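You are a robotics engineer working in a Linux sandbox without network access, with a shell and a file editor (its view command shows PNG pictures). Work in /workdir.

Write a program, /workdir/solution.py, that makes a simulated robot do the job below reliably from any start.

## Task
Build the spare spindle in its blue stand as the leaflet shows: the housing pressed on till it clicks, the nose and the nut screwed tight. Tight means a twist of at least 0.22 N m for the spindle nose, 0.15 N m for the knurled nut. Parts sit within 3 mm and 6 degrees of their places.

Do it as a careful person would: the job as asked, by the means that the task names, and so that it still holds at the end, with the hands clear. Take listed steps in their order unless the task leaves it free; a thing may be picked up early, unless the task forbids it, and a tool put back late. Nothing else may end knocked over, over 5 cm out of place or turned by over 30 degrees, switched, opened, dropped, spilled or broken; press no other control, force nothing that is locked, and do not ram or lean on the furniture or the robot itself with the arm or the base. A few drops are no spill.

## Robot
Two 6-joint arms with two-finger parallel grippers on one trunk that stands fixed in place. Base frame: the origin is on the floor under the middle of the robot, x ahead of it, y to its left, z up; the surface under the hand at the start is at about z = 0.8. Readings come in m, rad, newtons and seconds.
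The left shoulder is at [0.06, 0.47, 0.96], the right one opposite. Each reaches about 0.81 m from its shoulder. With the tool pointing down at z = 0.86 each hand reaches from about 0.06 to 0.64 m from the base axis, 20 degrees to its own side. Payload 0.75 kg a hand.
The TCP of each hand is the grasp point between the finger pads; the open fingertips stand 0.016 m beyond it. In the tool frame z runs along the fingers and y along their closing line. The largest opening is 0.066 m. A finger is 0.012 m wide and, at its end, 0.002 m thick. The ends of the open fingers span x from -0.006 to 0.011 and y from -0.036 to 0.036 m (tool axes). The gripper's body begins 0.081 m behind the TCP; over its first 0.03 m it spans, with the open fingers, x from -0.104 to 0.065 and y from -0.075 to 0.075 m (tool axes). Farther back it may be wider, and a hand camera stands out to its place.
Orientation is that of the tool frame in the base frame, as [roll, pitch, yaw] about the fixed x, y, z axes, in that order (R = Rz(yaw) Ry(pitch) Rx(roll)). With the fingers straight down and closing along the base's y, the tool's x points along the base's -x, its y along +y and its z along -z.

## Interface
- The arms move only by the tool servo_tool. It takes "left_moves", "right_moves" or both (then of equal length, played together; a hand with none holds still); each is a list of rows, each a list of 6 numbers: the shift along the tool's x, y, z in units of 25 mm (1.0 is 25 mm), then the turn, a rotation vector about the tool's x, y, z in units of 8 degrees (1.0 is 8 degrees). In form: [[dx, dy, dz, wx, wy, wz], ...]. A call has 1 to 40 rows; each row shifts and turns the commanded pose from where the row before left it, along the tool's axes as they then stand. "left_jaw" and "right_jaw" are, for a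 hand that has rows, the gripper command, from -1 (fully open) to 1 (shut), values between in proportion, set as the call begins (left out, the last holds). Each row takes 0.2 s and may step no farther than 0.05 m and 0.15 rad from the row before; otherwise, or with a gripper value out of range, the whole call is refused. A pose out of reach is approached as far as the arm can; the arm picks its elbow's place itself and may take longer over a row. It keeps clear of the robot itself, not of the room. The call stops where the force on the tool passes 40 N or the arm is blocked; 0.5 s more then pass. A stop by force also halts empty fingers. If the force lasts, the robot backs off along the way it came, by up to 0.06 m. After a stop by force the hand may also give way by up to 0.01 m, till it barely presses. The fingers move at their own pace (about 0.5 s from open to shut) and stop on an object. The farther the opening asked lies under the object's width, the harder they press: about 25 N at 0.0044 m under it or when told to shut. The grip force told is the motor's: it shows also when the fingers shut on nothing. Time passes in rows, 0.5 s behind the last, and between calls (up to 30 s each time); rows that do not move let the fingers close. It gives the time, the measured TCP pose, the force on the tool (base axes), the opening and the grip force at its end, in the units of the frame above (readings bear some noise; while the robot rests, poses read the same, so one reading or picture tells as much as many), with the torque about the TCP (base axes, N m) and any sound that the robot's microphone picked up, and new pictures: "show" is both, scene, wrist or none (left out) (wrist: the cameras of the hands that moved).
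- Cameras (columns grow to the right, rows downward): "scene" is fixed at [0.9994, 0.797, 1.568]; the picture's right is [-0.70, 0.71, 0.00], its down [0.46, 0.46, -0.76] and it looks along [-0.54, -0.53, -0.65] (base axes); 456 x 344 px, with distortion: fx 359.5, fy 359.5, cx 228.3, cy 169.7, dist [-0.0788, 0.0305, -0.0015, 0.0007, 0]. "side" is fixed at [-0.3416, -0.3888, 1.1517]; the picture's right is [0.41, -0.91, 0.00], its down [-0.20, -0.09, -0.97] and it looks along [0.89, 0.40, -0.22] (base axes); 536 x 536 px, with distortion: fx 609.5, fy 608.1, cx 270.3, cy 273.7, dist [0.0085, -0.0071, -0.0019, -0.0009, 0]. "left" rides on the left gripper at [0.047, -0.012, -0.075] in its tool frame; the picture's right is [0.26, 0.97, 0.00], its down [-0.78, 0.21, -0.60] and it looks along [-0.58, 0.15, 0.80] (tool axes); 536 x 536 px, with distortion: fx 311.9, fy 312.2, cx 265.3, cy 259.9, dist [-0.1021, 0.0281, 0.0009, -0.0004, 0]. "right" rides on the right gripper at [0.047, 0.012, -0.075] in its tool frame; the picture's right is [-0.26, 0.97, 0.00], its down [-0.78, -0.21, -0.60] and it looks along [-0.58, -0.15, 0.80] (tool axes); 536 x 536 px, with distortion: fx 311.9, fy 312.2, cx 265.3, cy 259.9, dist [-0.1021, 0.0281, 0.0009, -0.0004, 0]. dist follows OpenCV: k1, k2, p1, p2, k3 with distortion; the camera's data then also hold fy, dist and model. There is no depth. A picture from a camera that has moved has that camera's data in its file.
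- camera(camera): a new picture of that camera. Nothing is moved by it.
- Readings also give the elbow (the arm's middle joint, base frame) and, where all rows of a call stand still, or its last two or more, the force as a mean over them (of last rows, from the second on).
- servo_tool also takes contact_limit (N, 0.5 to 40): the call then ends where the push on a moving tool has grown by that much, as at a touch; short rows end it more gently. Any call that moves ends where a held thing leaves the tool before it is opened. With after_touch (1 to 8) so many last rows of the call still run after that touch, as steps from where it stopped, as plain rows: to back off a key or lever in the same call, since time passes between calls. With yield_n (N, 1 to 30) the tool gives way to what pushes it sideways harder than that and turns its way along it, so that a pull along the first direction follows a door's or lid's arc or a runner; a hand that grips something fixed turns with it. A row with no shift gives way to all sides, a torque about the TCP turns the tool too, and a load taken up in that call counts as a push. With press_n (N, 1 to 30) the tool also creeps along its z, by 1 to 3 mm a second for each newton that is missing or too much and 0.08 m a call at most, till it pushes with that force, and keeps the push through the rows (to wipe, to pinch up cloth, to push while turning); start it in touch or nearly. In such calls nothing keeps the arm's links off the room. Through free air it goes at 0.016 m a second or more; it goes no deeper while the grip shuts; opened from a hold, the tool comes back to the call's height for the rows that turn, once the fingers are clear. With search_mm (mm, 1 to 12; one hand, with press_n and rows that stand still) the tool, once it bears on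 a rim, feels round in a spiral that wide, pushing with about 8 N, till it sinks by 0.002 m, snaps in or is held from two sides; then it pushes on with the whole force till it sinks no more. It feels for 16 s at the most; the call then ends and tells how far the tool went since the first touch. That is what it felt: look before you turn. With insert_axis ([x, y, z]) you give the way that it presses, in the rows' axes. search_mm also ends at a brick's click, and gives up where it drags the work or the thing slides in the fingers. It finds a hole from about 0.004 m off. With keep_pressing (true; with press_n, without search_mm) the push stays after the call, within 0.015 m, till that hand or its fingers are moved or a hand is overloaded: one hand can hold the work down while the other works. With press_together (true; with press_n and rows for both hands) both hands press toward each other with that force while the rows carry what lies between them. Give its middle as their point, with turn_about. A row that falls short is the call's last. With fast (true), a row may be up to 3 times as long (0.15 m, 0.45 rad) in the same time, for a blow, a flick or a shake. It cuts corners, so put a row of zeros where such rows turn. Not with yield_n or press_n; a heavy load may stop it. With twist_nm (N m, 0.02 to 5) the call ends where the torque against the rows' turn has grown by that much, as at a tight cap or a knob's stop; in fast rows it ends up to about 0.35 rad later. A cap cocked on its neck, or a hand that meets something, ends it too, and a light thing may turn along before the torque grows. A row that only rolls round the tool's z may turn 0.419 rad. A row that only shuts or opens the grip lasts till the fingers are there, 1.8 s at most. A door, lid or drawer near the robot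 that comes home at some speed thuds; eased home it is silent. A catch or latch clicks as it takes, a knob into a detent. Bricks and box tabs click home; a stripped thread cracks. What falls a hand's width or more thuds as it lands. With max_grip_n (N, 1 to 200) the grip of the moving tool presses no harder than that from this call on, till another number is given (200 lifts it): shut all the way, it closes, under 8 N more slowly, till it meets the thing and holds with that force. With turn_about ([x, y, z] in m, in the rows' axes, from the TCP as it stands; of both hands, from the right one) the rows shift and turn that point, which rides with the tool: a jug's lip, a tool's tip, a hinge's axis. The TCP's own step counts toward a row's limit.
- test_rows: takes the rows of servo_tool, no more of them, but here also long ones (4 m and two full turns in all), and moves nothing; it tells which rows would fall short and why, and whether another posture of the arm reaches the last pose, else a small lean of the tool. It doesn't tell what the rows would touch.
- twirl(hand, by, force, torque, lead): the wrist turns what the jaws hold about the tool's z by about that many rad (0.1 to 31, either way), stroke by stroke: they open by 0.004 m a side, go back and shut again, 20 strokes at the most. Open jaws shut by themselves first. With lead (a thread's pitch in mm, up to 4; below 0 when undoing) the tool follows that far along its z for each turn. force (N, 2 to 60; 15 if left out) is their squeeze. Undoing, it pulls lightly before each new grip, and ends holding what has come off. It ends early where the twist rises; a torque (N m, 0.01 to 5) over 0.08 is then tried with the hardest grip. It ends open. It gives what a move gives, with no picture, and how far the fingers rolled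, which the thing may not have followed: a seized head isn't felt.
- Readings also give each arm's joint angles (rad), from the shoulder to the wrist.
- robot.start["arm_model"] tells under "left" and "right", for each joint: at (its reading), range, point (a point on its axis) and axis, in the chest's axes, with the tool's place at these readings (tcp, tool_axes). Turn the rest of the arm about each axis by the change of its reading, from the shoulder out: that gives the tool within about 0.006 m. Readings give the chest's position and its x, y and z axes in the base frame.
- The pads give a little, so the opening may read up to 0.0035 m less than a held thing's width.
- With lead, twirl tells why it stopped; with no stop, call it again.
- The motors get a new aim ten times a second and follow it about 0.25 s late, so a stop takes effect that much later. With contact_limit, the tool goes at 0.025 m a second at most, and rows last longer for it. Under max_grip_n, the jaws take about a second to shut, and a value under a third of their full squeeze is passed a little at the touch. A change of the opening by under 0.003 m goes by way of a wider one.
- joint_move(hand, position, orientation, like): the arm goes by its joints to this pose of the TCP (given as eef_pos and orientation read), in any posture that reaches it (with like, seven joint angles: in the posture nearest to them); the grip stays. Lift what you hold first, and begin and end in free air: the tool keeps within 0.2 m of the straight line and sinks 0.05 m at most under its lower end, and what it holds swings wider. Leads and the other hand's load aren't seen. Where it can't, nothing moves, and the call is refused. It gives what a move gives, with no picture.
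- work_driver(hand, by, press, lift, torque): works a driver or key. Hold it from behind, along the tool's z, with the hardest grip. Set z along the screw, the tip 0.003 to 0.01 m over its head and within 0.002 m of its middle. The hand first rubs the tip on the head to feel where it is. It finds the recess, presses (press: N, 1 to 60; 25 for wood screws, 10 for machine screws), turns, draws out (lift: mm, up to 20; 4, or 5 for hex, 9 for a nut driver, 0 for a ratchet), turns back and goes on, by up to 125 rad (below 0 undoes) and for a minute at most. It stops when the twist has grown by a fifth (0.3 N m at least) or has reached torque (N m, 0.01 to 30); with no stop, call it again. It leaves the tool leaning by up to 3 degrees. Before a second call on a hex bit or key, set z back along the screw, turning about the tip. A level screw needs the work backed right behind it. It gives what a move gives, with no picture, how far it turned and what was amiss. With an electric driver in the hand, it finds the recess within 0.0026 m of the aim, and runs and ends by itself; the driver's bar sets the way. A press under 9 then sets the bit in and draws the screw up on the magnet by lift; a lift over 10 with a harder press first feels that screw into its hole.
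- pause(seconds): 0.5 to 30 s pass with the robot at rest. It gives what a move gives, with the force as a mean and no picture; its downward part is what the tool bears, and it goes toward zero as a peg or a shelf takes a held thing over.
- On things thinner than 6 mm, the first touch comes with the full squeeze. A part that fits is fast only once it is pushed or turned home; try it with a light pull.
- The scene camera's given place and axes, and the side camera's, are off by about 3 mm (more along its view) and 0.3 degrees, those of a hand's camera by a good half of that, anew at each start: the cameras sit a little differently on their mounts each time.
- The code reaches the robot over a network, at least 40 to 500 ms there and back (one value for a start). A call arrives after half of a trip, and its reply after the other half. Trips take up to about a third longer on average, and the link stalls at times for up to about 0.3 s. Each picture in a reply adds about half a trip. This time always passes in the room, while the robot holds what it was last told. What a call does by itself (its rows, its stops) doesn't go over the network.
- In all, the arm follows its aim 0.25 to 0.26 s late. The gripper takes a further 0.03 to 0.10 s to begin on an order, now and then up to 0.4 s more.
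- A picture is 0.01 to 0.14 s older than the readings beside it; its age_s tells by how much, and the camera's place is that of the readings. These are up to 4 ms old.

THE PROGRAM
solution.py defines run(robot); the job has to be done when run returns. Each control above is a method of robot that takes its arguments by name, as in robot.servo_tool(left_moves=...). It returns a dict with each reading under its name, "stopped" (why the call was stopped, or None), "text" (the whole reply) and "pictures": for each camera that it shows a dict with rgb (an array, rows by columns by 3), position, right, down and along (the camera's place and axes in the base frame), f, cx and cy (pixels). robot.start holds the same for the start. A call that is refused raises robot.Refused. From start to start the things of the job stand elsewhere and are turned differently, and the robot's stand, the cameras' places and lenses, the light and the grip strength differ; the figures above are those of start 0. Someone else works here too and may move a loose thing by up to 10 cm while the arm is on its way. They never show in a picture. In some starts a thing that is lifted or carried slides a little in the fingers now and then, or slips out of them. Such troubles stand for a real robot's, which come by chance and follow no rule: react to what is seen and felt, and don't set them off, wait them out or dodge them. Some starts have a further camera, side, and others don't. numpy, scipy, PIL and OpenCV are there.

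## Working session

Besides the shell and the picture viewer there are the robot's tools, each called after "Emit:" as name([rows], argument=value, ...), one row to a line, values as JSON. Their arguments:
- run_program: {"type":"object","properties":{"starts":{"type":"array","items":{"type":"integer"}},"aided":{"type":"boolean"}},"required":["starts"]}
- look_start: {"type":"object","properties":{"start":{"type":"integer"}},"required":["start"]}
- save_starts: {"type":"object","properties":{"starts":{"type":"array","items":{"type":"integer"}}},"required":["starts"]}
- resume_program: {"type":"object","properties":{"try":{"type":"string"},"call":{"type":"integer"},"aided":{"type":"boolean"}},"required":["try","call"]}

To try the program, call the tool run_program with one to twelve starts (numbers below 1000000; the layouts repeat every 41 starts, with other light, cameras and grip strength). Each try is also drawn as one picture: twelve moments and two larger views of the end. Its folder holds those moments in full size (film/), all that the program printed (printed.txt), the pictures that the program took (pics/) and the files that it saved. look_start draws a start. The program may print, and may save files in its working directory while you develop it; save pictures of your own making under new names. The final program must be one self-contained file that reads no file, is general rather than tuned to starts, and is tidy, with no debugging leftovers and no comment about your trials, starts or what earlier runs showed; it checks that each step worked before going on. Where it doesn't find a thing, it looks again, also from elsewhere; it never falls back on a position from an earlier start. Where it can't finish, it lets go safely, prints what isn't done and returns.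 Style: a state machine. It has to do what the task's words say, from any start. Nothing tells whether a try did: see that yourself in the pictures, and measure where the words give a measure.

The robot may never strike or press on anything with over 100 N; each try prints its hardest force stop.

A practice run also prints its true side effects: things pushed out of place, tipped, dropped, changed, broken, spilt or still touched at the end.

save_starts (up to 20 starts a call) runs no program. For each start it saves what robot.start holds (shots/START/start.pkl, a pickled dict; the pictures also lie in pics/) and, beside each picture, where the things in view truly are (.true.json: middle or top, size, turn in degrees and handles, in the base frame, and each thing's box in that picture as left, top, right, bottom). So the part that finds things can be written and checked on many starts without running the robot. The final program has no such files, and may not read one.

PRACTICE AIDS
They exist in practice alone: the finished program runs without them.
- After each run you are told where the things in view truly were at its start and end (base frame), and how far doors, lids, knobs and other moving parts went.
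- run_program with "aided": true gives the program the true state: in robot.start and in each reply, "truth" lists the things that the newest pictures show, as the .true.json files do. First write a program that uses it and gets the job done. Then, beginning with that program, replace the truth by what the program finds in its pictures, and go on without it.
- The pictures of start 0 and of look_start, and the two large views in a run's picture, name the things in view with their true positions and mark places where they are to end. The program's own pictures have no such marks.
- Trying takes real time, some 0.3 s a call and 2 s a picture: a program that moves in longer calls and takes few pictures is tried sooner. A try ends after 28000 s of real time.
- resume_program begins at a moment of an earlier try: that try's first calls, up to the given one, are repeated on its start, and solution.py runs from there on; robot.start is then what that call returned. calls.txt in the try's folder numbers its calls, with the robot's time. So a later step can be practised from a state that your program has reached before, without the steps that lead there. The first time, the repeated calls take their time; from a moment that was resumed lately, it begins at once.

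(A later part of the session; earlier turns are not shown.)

```bash
cd /workdir; wc -l src/*; cat src/90_job.py
```

```text
   119 src/10_geometry.py
   194 src/20_shapes.py
   127 src/30_kit.py
   170 src/40_vision.py
   328 src/50_arm.py
   292 src/60_cell.py
    56 src/65_finding.py
   193 src/66_spotting.py
   125 src/68_looking.py
   309 src/70_skills.py
   174 src/80_threads.py
   305 src/90_job.py
  2392 total
# ---------------------------------------------------------------- the job

State = enum.Enum("State", "WAKE LOCATE SURVEY SEARCH INSPECT PLAN GRIP LIFT ALIGN INSERT RELEASE CHECK SCREW CLICK "
                           "SET_DOWN RECOVER FINISH GIVE_UP DONE")
# How often a state may be entered for one part.
VISITS = {state: 12 for state in State} | {State.LOCATE: 3, State.SURVEY: 6, State.SCREW: 5, State.CLICK: 4,
                                           State.SET_DOWN: 4}


class Job:
    """The state machine. Each state has a method of its name, which does the step, checks it and names the next state.

    For each part it runs PLAN, GRIP, LIFT, ALIGN, INSERT, RELEASE and CHECK; for the nose and the nut also SCREW.
    """

    def __init__(self, robot):
        self.cell = Cell(robot)
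        self.to_do = list(self.cell.parts.values())
        self.visits = collections.Counter()
        self.overviews, self.views, self.eyes = [], [], []
        self.chosen = self.last_seen = None
        self.tight, self.twists = False, {}

    @property
    def part(self):
        return self.to_do[0]

    @property
    def arm(self):
        return self.chosen.arm

    @property
    def only_moving(self):
        """A part that the growing spindle would hem in is listed twice: first it is only moved to a free spot."""
        return self.part in self.to_do[1:]

    @property
    def detour(self):
        """The cost of setting the part down to take it anew."""
        return 4 + 6 * self.visits[State.SET_DOWN]

    def step(self, state):
        """Runs one state and gives the next."""
        self.visits[state] += 1
        note("state", state.name)
        if self.visits[state] > VISITS[state]:
            return State.DONE if state is State.GIVE_UP else State.GIVE_UP
        if self.to_do and self.part.pose is not None:
            self.last_seen = self.part.middle
        try:
            return getattr(self, state.name.lower())()
        except (Trouble, self.cell.robot.Refused, np.linalg.LinAlgError) as trouble:
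            print(f"{state.name}: {trouble}")
            return state if state is State.GIVE_UP else State.RECOVER

    def wake(self):
        """Finds how the cameras sit on the hands, and folds the arms out of the way."""
        start = self.cell.robot.start
        pictures = start["pictures"]
        self.overviews = [View(pictures["scene"], camera_pose(pictures["scene"]))]
        for arm in self.cell.arms:
            arm.find_mount(pictures[arm.side], start)
            self.overviews.append(arm.view(pictures[arm.side]))
        self.cell.fold(find_board(self.overviews))
        return State.LOCATE

    def locate(self):
        """Finds the board roughly: with all cameras, and if that led nowhere with the fixed one or the hands' alone.

        Until the survey shows what stands in the board's blocks, the arms keep clear of what might.
        """
        origin = find_board([self.overviews, self.overviews[:1], self.overviews[1:]][self.visits[State.LOCATE] - 1])
        for arm in self.cell.arms:
            arm.base = frame(None, -origin)
            arm.forget()
        for part in self.to_do:
            part.pose = part.holders[0] if part.holders else None
        return State.SURVEY

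    def survey(self):
        """Looks over the whole bench for the loose parts, and again from other places while some are missing."""
        cell, rounds = self.cell, self.visits[State.SURVEY]
        self.views += sweep(cell, stray=rounds > 1)
        if not all(arm.calibrated for arm in cell.arms):
            return State.SURVEY if self.views else State.LOCATE
        spot(cell, self.views, self.to_do)
        missing = [part for part in self.to_do if part.pose is None]
        if missing and rounds % 2:
            return State.SURVEY
        self.views, self.eyes = [], []
        if not cell.spindle() and not self.only_moving:
            self.to_do[:0] = [part for part in self.to_do[4:] if part not in missing and hemmed_in(cell, part)]
        return State.CHECK if self.part in missing and self.chosen else State.PLAN

    def search(self):
        """Looks for a part that is not where it was."""
        spot(self.cell, look_around(self.cell, self.last_seen * (1, 1, 0), 0.27), [self.part], 1.0)
        return State.SURVEY if self.part.pose is None else State.PLAN

    def inspect(self):
        """Takes a close look at a part whose stance is not sure."""
        spot(self.cell, look_around(self.cell, self.part.middle, 0.19), [self.part], 1.0)
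        self.part.sure = self.part.pose is not None
        return State.PLAN if self.part.sure else State.SEARCH

    def plan(self):
        """Chooses the arm and the grip for the next part."""
        part = self.part
        if part.pose is None:
            return State.SURVEY
        if not part.sure:
            return State.INSPECT
        self.chosen = plan_grip(self.cell, part, self.detour)
        if self.chosen is None:
            part.sure = False
            raise Trouble(f"there is no way to grip the {part.name}")
        return State.GRIP

    def grip(self):
        """Takes the part from the bench, or from the spindle if it has stuck there."""
        cell, part = self.cell, self.part
        cell.park(cell.other(self.arm))
        self.eyes, self.tight = [self.arm], False
        if not take(cell, self.chosen):
            part.pose = None
            raise Trouble(f"the {part.name} is not where it was")
        return State.INSERT if on_spindle(part) and self.visits[State.INSERT] < 3 else State.LIFT

    def lift(self):
        """Lifts the part clear, and looks how it sits in the hand."""
        cell, part = self.cell, self.part
        if on_spindle(part):
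            draw_off(cell, self.arm)
        else:
            rise(cell, self.arm, 45 * MM + 20 * MM * bool(part.holders))
        examine(cell, [self.arm], part, spread(1.5 * MM, 3 * DEG))
        return State.SET_DOWN if self.only_moving else State.ALIGN

    def align(self):
        """Brings the part over its seat, under the eye of the other hand."""
        cell, arm, part = self.cell, self.arm, self.part
        turn = onto_spindle(cell, arm, part, arm.in_hand, self.detour)[1]
        if turn is None or self.visits[State.ALIGN] % 5 == 0:
            return State.SET_DOWN
        tool = frame(about_z(turn), centre_line(cell, part, part.entry)) @ inverse(arm.in_hand)
        way = arm.slant(arm.joints_for(tool), 0.35)
        cell.park(cell.other(arm))
        cell.come_down(arm, shifted(tool, -way * 26 * MM))
        other, path = cell.other(arm), [shifted(tool, UP * z) for z in np.linspace(0, part.landing - part.entry, 4)]
        reserved = [arm.cloud(arm.joints_for(pose, arm.q), part.width + 16 * MM) for pose in path]
        watched = go_to_vantage(cell, other, UP * (part.entry + 5 * MM), 25 * DEG, 0.18, reserved=reserved)
        self.eyes = [arm, other] if watched else [arm]
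        if not examine(cell, self.eyes, part, spread(1.5 * MM, 2 * DEG), guide_of(cell, part)):
            return State.ALIGN
        if astray(cell, part, way, 8 * MM, 5 * DEG):
            return State.ALIGN
        return State.INSERT if glide_in(cell, arm, self.eyes, way) else State.LIFT

    def insert(self):
        """Lowers the part onto its seat. On the housing this is first tried lightly, as a push may free its catch."""
        cell, arm, part = self.cell, self.arm, self.part
        lightly = cell.parts["motor housing"].seated and self.visits[State.INSERT] + self.visits[State.RELEASE] < 3
        for press in (6, 10, 16, None):
            bears = lower(cell, arm, lightly)
            seen = examine(cell, self.eyes, part, spread(1.5 * MM, 2 * DEG))
            if not seen or astray(cell, part, -UP, 7 * MM, 15 * DEG):
                return State.LIFT
            down = part.place[2] < part.landing + 4.5 * MM
            if down and (part.name != "motor housing" or press_till_click(cell, arm)):
                return State.RELEASE
            if press is None or bears and part.name in TIPPING or astray(cell, part, -UP, 4 * MM, 6 * DEG):
                return State.LIFT
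            if bears:
                feel_in(cell, arm, press)

    def release(self):
        """Lets go of the part on its seat."""
        let_go(self.cell, self.arm, self.part.width + 16 * MM)
        return State.CHECK

    def check(self):
        """Makes sure that the part sits where it should."""
        cell, part = self.cell, self.part
        height, afresh = part.level, not self.eyes
        if afresh:
            focus = UP * height + part.shape.middle
            self.eyes = [arm for arm in cell.arms if go_to_vantage(cell, arm, focus, 30 * DEG, 0.2)]
        part.seated, part.sure = False, find_on_spindle(cell, self.eyes, part, height)
        if not part.sure:
            self.eyes = []
            return State.SEARCH if afresh else State.CHECK
        if part.place[2] > part.landing + 2.5 * MM or astray(cell, part, -UP, 3 * MM, 5 * DEG):
            return State.PLAN
        if part.name in THREADS:
            self.check_thread()
        part.pose, part.seated = frame(None, np.append(part.place[:2], part.level)), True
        if part.name in THREADS and not self.tight:
            return State.SCREW
        if cell.parts["motor housing"].seated and not cell.latched:
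            return State.CLICK
        print(f"The {part.name} is in place.")
        return self.next_part()

    def check_thread(self):
        """Goes by the height that was seen where it belies the count of the turns. What stands high is not tight."""
        part, length = self.part, THREADS[self.part.name].length
        if abs(part.place[2] - part.level) > 3 * MM:
            part.turned = length * np.clip((part.landing - part.place[2]) / THREAD_LENGTH, 0, 1)
        self.tight &= part.turned > 0.85 * length or part.place[2] < part.seat + 1.2 * MM
        if self.tight:
            part.turned = length

    def next_part(self):
        self.to_do.pop(0)
        self.visits.clear()
        self.chosen, self.tight = None, False
        return State.PLAN if self.to_do else State.FINISH

    def screw(self):
        """Screws the part down and tightens it, while the other hand holds against it."""
        self.cell.line_up()
        cell, screwing = self.cell, Screwing(self.cell, self.part)
        screwing.hold.take()
        screwing.reach()
        twist = self.twists[self.part.name] = screwing.turn()
        screwing.leave()
        if screwing.hold.body.name == "motor housing":
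            press_till_click(cell, screwing.hold.arm)
        screwing.hold.leave()
        print(f"The {self.part.name} took a twist of {twist:.2f} N m.")
        self.tight, self.eyes = twist > 0, cell.arms
        return State.CHECK

    def click(self):
        """Presses the housing home again, after its catch was heard to let go."""
        cell = self.cell
        cell.line_up()
        holds = [hold for arm in cell.arms for hold in Hold.options(cell, arm, cell.parts["motor housing"])]
        if not holds:
            raise Trouble("the hands have no room to hold the motor housing")
        hold = sorted(holds, key=lambda hold: hold.strain)[3 * (self.visits[State.CLICK] - 1) % len(holds)]
        cell.park(hold.arm)
        hold.take()
        press_till_click(cell, hold.arm)
        hold.leave()
        self.eyes = []
        return State.CHECK

    def set_down(self):
        """Puts the part back on the bench, to take it anew."""
        self.cell.park(self.cell.other(self.arm))
        put_down(self.cell, self.arm)
        self.part.sure = False
        return self.next_part() if self.only_moving else State.PLAN

    def recover(self):
        """Gets the hands clear after a mishap, and goes on from what is known of the part."""
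        cell, self.eyes = self.cell, []
        free_hands(cell)
        if any(arm.held for arm in cell.arms):
            return State.LIFT
        if not self.to_do:
            return State.FINISH
        if not all(arm.calibrated for arm in cell.arms):
            return State.LOCATE
        if self.part.seated:
            return State.CHECK
        if self.part.pose is None and self.last_seen is not None:
            self.last_seen = cell.lost_at if cell.lost_at is not None else self.last_seen
            cell.lost_at = None
            return State.CHECK if np.hypot(*self.last_seen[:2]) < 40 * MM else State.SEARCH
        return State.PLAN

    def finish(self):
        """Takes the hands clear."""
        for arm in self.cell.arms:
            self.cell.park(arm)
        return State.DONE

    def give_up(self):
        """Lets go of the spindle, sets down what is carried, and takes the hands clear."""
        cell = self.cell
        free_hands(cell)
        for arm in sorted(cell.arms, key=lambda arm: bool(arm.held)):
            if arm.held:
                if on_spindle(arm.held):
                    draw_off(cell, arm)
                put_down(cell, arm)
            cell.park(arm)
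        return State.DONE

    def undone(self):
        """What is left of the job, in words."""
        left = [f"the {name} is not finished" for name, part in self.cell.parts.items() if part in self.to_do]
        if self.cell.parts["motor housing"].seated and not self.cell.latched:
            left.append("the motor housing is not clicked home")
        return left + [f"the {name} may not be tight, as the fingers slipped over {twist:.2f} N m"
                       for name, twist in self.twists.items() if twist < THREADS[name].asked]


def run(robot):
    job, state = Job(robot), State.WAKE
    while state is not State.DONE:
        state = job.step(state)
    print(f"Not done: {'; '.join(job.undone())}." if job.undone() else "The spindle is built.")
```

```bash
cd /workdir; cat > dev/mont62.py <<'E'
import sys,cv2,numpy as np
run=sys.argv[1]; out=sys.argv[2]; names=sys.argv[3:]
ims=[]
for n in names:
    im=cv2.imread(f'runs/{run}/pics/{n}.png'); im=cv2.resize(im,(480,480),interpolation=cv2.INTER_CUBIC)
    im=np.clip(255*(im/255.)**0.7,0,255).astype(np.uint8)
    cv2.putText(im,n,(5,20),0,0.7,(0,255,255),2); ims.append(im)
while len(ims)%4: ims.append(ims[0]*0)
cv2.imwrite(out,np.vstack([np.hstack(ims[i:i+4]) for i in range(0,len(ims),4)]))
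E
python dev/mont62.py 061_start270 dev/x270.png 000_right 025_right 261_right 297_right 303_right 346_right 408_right 411_right; sed -n 400,425p runs/061_start270/calls.txt; ls runs/061_start270/pics | grep -v -E '_(left|right)\.(png|json)'; cat src/70_skills.py
```

```text
400 809.7 s servo_tool
401 813.3 s servo_tool
402 814.1 s servo_tool
403 828.6 s servo_tool
404 834.5 s servo_tool
405 835.3 s servo_tool
406 839.5 s servo_tool
407 840.2 s servo_tool
408 844.4 s servo_tool
409 845.2 s servo_tool
410 848.9 s servo_tool
411 849.7 s servo_tool
412 853.4 s servo_tool
413 854.1 s servo_tool
414 858.1 s servo_tool
415 858.9 s servo_tool
416 866.3 s servo_tool
417 872.2 s servo_tool
418 873.1 s servo_tool
419 875.6 s servo_tool
420 876.3 s servo_tool
421 880.3 s servo_tool
422 881.1 s servo_tool
423 883.8 s servo_tool
424 884.6 s servo_tool
425 887.1 s servo_tool
000_scene.json
000_scene.png
000_side.json
000_side.png
# ---------------------------------------------------------------- taking and placing

class Grip:
    """A way to take a part: the arm, its heading and lean about the part's axis, and the play between the fingers."""

    def __init__(self, part, arm, heading, lean, play):
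        self.part, self.arm, self.lean = part, arm, lean
        self.opening = min(FULL_OPENING, part.width + play)
        self.on_part = backed_off(leaning(UP * part.grip, heading, lean), -2.5 * MM * (abs(part.axis[2]) < 0.5))

    def tool(self, height=0.0):
        """The tool's pose at a height on its way down, which runs in the plane of the fingers."""
        tool = self.part.pose @ self.on_part
        if height:
            way, across = self.arm.slant(self.arm.joints_for(tool), 0), tool[:3, 1]
            tool = shifted(tool, -height * (way - across * (way @ across)))
        return tool

    def gap(self, cell, cloud):
        """How far the hand keeps from the cloud on its way down, up to 3 mm; nought if the arm cannot go that way."""
        gap = 3 * MM
        for height in (0, 0.02, 0.06):
            q = self.arm.joints_for(self.tool(height))
            gap = min(gap, cell.clearance(self.arm, q, cloud, self.opening)) if self.arm.strain(q) < np.inf else 0
            if gap <= 0:
                break
        return gap


def best_placing(cell, arm, part, in_hand, poses):
    """The cheapest turn about the part's axis at which the arm can hold it in each of the poses: (cost, turn)."""
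    cloud, opening, options = cell.cloud(arm, [part], cell.other(arm).parked), part.width + 4 * MM, []
    for turn in np.arange(36) * 10 * DEG:
        tools = [pose @ frame(about_z(turn)) @ inverse(in_hand) for pose in poses]
        joints = [arm.backward(inverse(arm.base) @ tool) for tool in tools]
        options.append((max(arm.strain(q) + arm.toil(q, part.mass) for q in joints), turn, tools))
    for cost, turn, tools in sorted(options, key=price)[:12]:
        joints = [arm.joints_for(tool) for tool in tools] if cost < np.inf else [None]
        if all(arm.strain(q) < np.inf and cell.clearance(arm, q, cloud, opening, False) > 0 for q in joints):
            return cost, turn
    return np.inf, None


def awkwardness(up):
    """The cost of the hand's lean, from the upward direction in its frame. Best is a fair lean with the camera low."""
    return ((np.arctan2(abs(up[0]), -up[2]) / DEG - 38) / 28) ** 2 + 1.5 * (up[0] > 0.2) + 3 * up[1] ** 2


def onto_spindle(cell, arm, part, in_hand, detour):
    """The cost of bringing a part that is held so onto the spindle, and its turn there.

    There is no turn if it is cheaper to set the part down first, with that cost for the detour.
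    """
    poses = [frame(None, UP * z) for z in (part.landing + 2 * MM, part.entry + 30 * MM)]
    cost, turn = best_placing(cell, arm, part, in_hand, poses)
    cost += awkwardness(in_hand[:3, 2])
    by_mat = detour + onto_mat(cell, arm, part, in_hand)[0] if cost > detour else np.inf
    return (by_mat, None) if by_mat < cost else (cost, turn)


def onto_mat(cell, arm, part, in_hand):
    """The cost of setting a part that is held so on a free spot of the mat, and its pose there.

    The spot should also suit the arm that is nearer to the spindle. The part should stand upright, unless it is
    slender; else it should lie with its top toward that arm.
    """
    heir = min(cell.arms, key=lambda other: other.distance(np.zeros(3)) - 0.05 * (other is arm))
    spots = np.mgrid[-0.09:0.1:0.015, -0.25:0.26:0.015, 0:1].reshape(3, -1).T
    room = cdist(spots[:, :2], cell.cloud(arm, [part], cell.other(arm).parked)[:, :2]).min(1) - part.shape.reach
    far = np.maximum(np.maximum(arm.distance(spots) - 0.04, heir.distance(spots)), 0.54)
    unhandy = np.linalg.norm(spots - (-0.05, 0.13 * heir.sign, 0), axis=1)
    spots = spots[np.argsort(4 * far + unhandy - 10 * np.minimum(room, 0.04))]
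    for cost, veer in enumerate((None, 0, 45, -45, 90, -90, 135, -135, 180)):
        for spot in spots[:12:4] if cost or not part.holders else ():
            pose = frame(None, spot)
            if cost:
                turn = about_z(heir.heading(spot) + veer * DEG) @ about_y(-np.pi / 2)
                pose = frame(turn, spot + UP * part.shape.radius - turn @ part.shape.middle)
            strain, turn = best_placing(cell, arm, part, in_hand, [pose, shifted(pose, UP * 0.06)])
            if turn is not None:
                return 0.5 * (cost + strain), pose @ frame(about_z(turn))
    return np.inf, None


def plan_grip(cell, part, detour):
    """The cheapest grip with which one arm can take the part and bring it on; None if there is none."""
    options, onward, faces = [], {}, [part.pose]
    if part.name in TWO_FACED and part.axis[2] < 0.5:
        faces.append(part.pose @ frame(about_y(np.pi), 2 * part.shape.middle))
    leans = np.concatenate([np.arange(20, 160, 7.5), -np.arange(20, 160, 7.5)]) * DEG
    for face, heading, lean in itertools.product(faces, np.arange(0, 360, 10) * DEG, leans):
        tool = face @ leaning(UP * part.grip, heading, lean)
        for arm in cell.arms if tool[2, 2] < -0.3 else ():
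            joints = [arm.backward(inverse(arm.base) @ shifted(tool, UP * z)) for z in (0, 0.06)]
            strain = max(arm.strain(q) for q in joints) + 2.5 * arm.toil(joints[0], part.mass)
            options.append((strain + awkwardness(tool[2, :3]), arm, face, heading, lean))
    clouds = {arm: cell.cloud(arm, [part], cell.other(arm).parked) + (0, 0, 0, MM) for arm in cell.arms}
    least, best, best_face = np.inf, None, part.pose
    for cost, arm, part.pose, heading, lean in sorted(options, key=price):
        for play, risk in ((14 * MM, 0), (9 * MM, 1), (5 * MM, 3)):
            if cost + risk + onward.get((arm, lean), 0) < least:
                grip = Grip(part, arm, heading, lean, play)
                gap = grip.gap(cell, clouds[arm])
                if gap > 0:
                    if (arm, lean) not in onward:
                        onward[arm, lean] = onto_spindle(cell, arm, part, inverse(grip.on_part), detour)[0]
                    total = cost + risk + onward[arm, lean] + 2 * (1 - gap / (3 * MM))
                    if total < least:
                        least, best, best_face = total, grip, part.pose
    part.pose = best_face
    note("plan", part.name, round(least, 2), *([best.arm.side, round(best.lean / DEG), round(best.opening * 1e3)] if best else []))
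    return best


def hemmed_in(cell, part):
    """Tells if there will be no grip on the part any more, once those before it stand on the spindle."""
    if np.hypot(*part.middle[:2]) > 0.14:
        return False
    order = list(cell.parts.values())
    poses = {earlier: earlier.pose for earlier in order[:order.index(part)]}
    for earlier in poses:
        earlier.pose = frame(None, UP * earlier.seat)
    grip = plan_grip(cell, part, 4)
    for earlier, pose in poses.items():
        earlier.pose = pose
    return grip is None or grip.opening < min(FULL_OPENING, part.width + 9 * MM)


def take(cell, grip):
    """Comes down on the part and shuts the fingers. Tells if the part was still there, and is held."""
    arm, part = grip.arm, grip.part

    def step(height, turn=(0, 0, 0)):
        cell.nudge(arm, PINCH, apply(grip.tool(height), PINCH), turn)
        note("step", height * 1e3, (apply(arm.tool, PINCH) - apply(grip.tool(height), PINCH)) * 1e3, arm.force)

    arm.jaw = grip.opening
    over = min(apply(part.pose, part.shape.cloud)[:, 2].max() - apply(grip.tool(), PINCH)[2], 25 * MM)
    cell.come_down(arm, grip.tool(over + 28 * MM))
    if not examine(cell, [arm], part, resting_doubt(part.pose, 2 * MM, 3 * DEG)):
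        return False
    step(over + 12 * MM, twist_between(arm.tool, grip.tool())[3:])
    step(min(over + 3 * MM, 12 * MM))
    if not examine(cell, [arm], part, resting_doubt(part.pose, MM, 2 * DEG)):
        return False
    step(3 * MM)
    step(0.3 * MM)
    cell.set_jaw(arm, 0, max_grip_n=200)
    note("gripped", arm)
    if not -3.2 * MM < arm.opening - part.width < 2 * MM:
        return False
    arm.held, arm.in_hand, part.turned = part, inverse(arm.tool) @ part.pose, 0
    return True


def rise(cell, arm, by):
    cell.slide(arm, shifted(arm.tool, UP * by), pace=0.3)


def let_go(cell, arm, opening):
    """Opens the fingers without pressing, and draws them back and up."""
    cell.relax(arm)
    arm.held = None
    cell.set_jaw(arm, min(opening, FULL_OPENING))
    away, cloud = -unit(arm.tool[:3, 2] * (1, 1, 0)), cell.cloud(arm)
    paths = [cell.line(arm, shifted(arm.tool, (back * away + up * UP) * MM))
             for back, up in ((50, 45), (50, 15), (20, 45), (0, 45))]
    cell.follow({arm: max(paths, key=lambda path: min(cell.clearance(arm, path[-1], cloud), 3 * MM))}, pace=0.4)


def draw_back(cell, arm, opening, by):
    """Opens the fingers without pressing, and draws them straight back."""
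    cell.relax(arm)
    cell.set_jaw(arm, min(opening, FULL_OPENING), max_grip_n=200)
    cell.slide(arm, backed_off(arm.tool, by), pace=0.4)


def free_hands(cell):
    """Opens and draws back each hand that carries nothing but is shut or close to something, the upper one first."""
    for arm in sorted(cell.arms, key=lambda arm: -arm.tool[2, 3]):
        if not arm.held and (arm.jaw == 0 or cell.clearance(arm, arm.q, cell.cloud(arm)) < 8 * MM):
            draw_back(cell, arm, max(arm.jaw, arm.opening + 14 * MM), 45 * MM)


def guide_of(cell, part):
    return cell.parts.get(GUIDES.get(part.name, "rotor"))


def centre_line(cell, part, z):
    """The point at that height of the line along which a part goes in."""
    guide = guide_of(cell, part)
    if guide is None:
        return UP * z
    if guide.name == "rotor":
        return guide.place + guide.axis * (z - guide.place[2]) / guide.axis[2]
    return np.append(guide.middle[:2], z)


def on_spindle(part):
    return np.hypot(*part.place[:2]) < 15 * MM and part.place[2] < part.entry + 12 * MM


def astray(cell, part, way, by, tilt):
    """Tells if the part tilts, or is off the way that leads to the mouth of its seat."""
    miss = part.place - centre_line(cell, part, part.entry)
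    return np.linalg.norm(miss + way * miss[2]) > by or angle_between(part.axis, UP) > tilt


def glide_in(cell, arm, eyes, way):
    """Brings the held part's foot down onto the mouth of its seat. Tells if the pictures showed it there."""
    part = arm.held

    def goal(height):
        return centre_line(cell, part, part.entry) - way * height * MM

    def step(height):
        height = min(height, max((part.place[2] - part.entry) / MM, 3.5 if height > 5 else 0.3))
        cell.nudge(arm, arm.in_hand[:3, 3], goal(height), cross(part.axis, UP) * (height > 3.5))
        note("glide", round(height, 1), (part.place - goal(height)) * 1e3, part.axis[:2] / DEG)

    step(14)
    for _ in range(3):
        step(7.5)
        seen = examine(cell, eyes, part, spread(0.8 * MM, 1.2 * DEG), guide_of(cell, part))
        if seen and not astray(cell, part, way, 3 * MM, 2.5 * DEG):
            break
    else:
        return False
    for height in (3.5, 1.5, 0.3):
        step(height)
    return True


def lower(cell, arm, lightly):
    """Lowers the held part along its line in short steps, if lightly only to just over its seat. Tells if it bears."""
    part, free_force, stalled = arm.held, arm.force[2], 0
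    line, floor = functools.partial(centre_line, cell, part), part.landing + 2 * MM * lightly
    for _ in range(45):
        z, before = part.place[2], arm.q
        if lightly and z < floor + 1.2 * MM:
            return False
        ahead = max([floor] + [height for height in part.narrows if height < z + 4 * MM])
        step = 2 * MM if stalled else np.clip((z - ahead) / 1.5, 2 * MM, 10 * MM)
        gain = 0.5 * (z > floor + 2 * MM and not stalled)
        cell.nudge(arm, arm.in_hand[:3, 3], part.place + (line(z - step) - part.place) * (gain, gain, 1),
                   gain * cross(part.axis, UP), free=False)
        stalled = 0 if z - part.place[2] > 0.5 * step else stalled + 1
        note("lower", (part.place - line(part.place[2]))[:2] * 1e3, round(part.place[2] * 1e3, 1), part.axis[:2] / DEG, arm.force, cell.latched)
        if not stalled:
            arm.learn_band(arm.q - before)
        elif stalled > 6 or arm.force[2] - free_force > 2.5 and stalled >= 3 - (z < floor + 3 * MM) - lightly:
            break
    cell.relax(arm)
    return True


def draw_off(cell, arm):
    """Draws the held part off the spindle again, along its line."""
    part = arm.held
    for _ in range(20):
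        if part.place[2] < part.entry + 20 * MM:
            cell.nudge(arm, arm.in_hand[:3, 3], centre_line(cell, part, part.place[2] + 12 * MM), free=False)


def feel_in(cell, arm, press):
    """Lets the robot feel round for the way in, where a part has come to bear on a rim."""
    down = [float(v) for v in -arm.tool[2, :3]]
    cell.servo({arm: [STILL] * 3}, press_n=press, search_mm=3, insert_axis=down)
    note("feel", arm.held.place * 1e3, cell.latched)
    arm.reset_aim()
    cell.relax(arm)


def press_till_click(cell, arm):
    """Presses the housing, which that hand grips, till its catch has taken. Tells if it has."""
    for force in (3, 5, 7, 10, 14, 18):
        if not cell.latched:
            cell.press(arm, force)
            note("press", arm, force, cell.latched)
            if cell.latched or force > 5:
                cell.relax(arm)
    return cell.latched


def find_on_spindle(cell, eyes, part, height):
    """Fits a part on the spindle, at the height where it belongs or else higher up. Tells if it was seen."""
    for z in dict.fromkeys([height, part.seat, *np.arange(part.landing, part.entry + 4 * MM, 7 * MM)]) if eyes else ():
        part.pose = frame(None, centre_line(cell, part, z))
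        if examine(cell, eyes, part, spread([MM, MM, 1.5 * MM], 1.5 * DEG), clearly=True):
            return True
    part.pose = None
    return False


def put_down(cell, arm):
    """Sets the held part down on the mat."""
    part = arm.held
    pose = onto_mat(cell, arm, part, arm.in_hand)[1]
    if pose is None:
        raise Trouble(f"the {part.name} cannot be set down")
    cell.come_down(arm, shifted(pose, UP * 20 * MM) @ inverse(arm.in_hand))
    examine(cell, [arm], part, spread(1.5 * MM, 3 * DEG))
    for height in (10 * MM, 4 * MM, MM, -MM):
        turn = cross(part.axis, pose[:3, 2]) * (height > MM)
        cell.nudge(arm, arm.in_hand[:3, 3], pose[:3, 3] + UP * height, turn, free=height > 0)
    cell.relax(arm)
    arm.held = None
    cell.set_jaw(arm, min(part.width + 12 * MM, FULL_OPENING))
    rise(cell, arm, 60 * MM)
```

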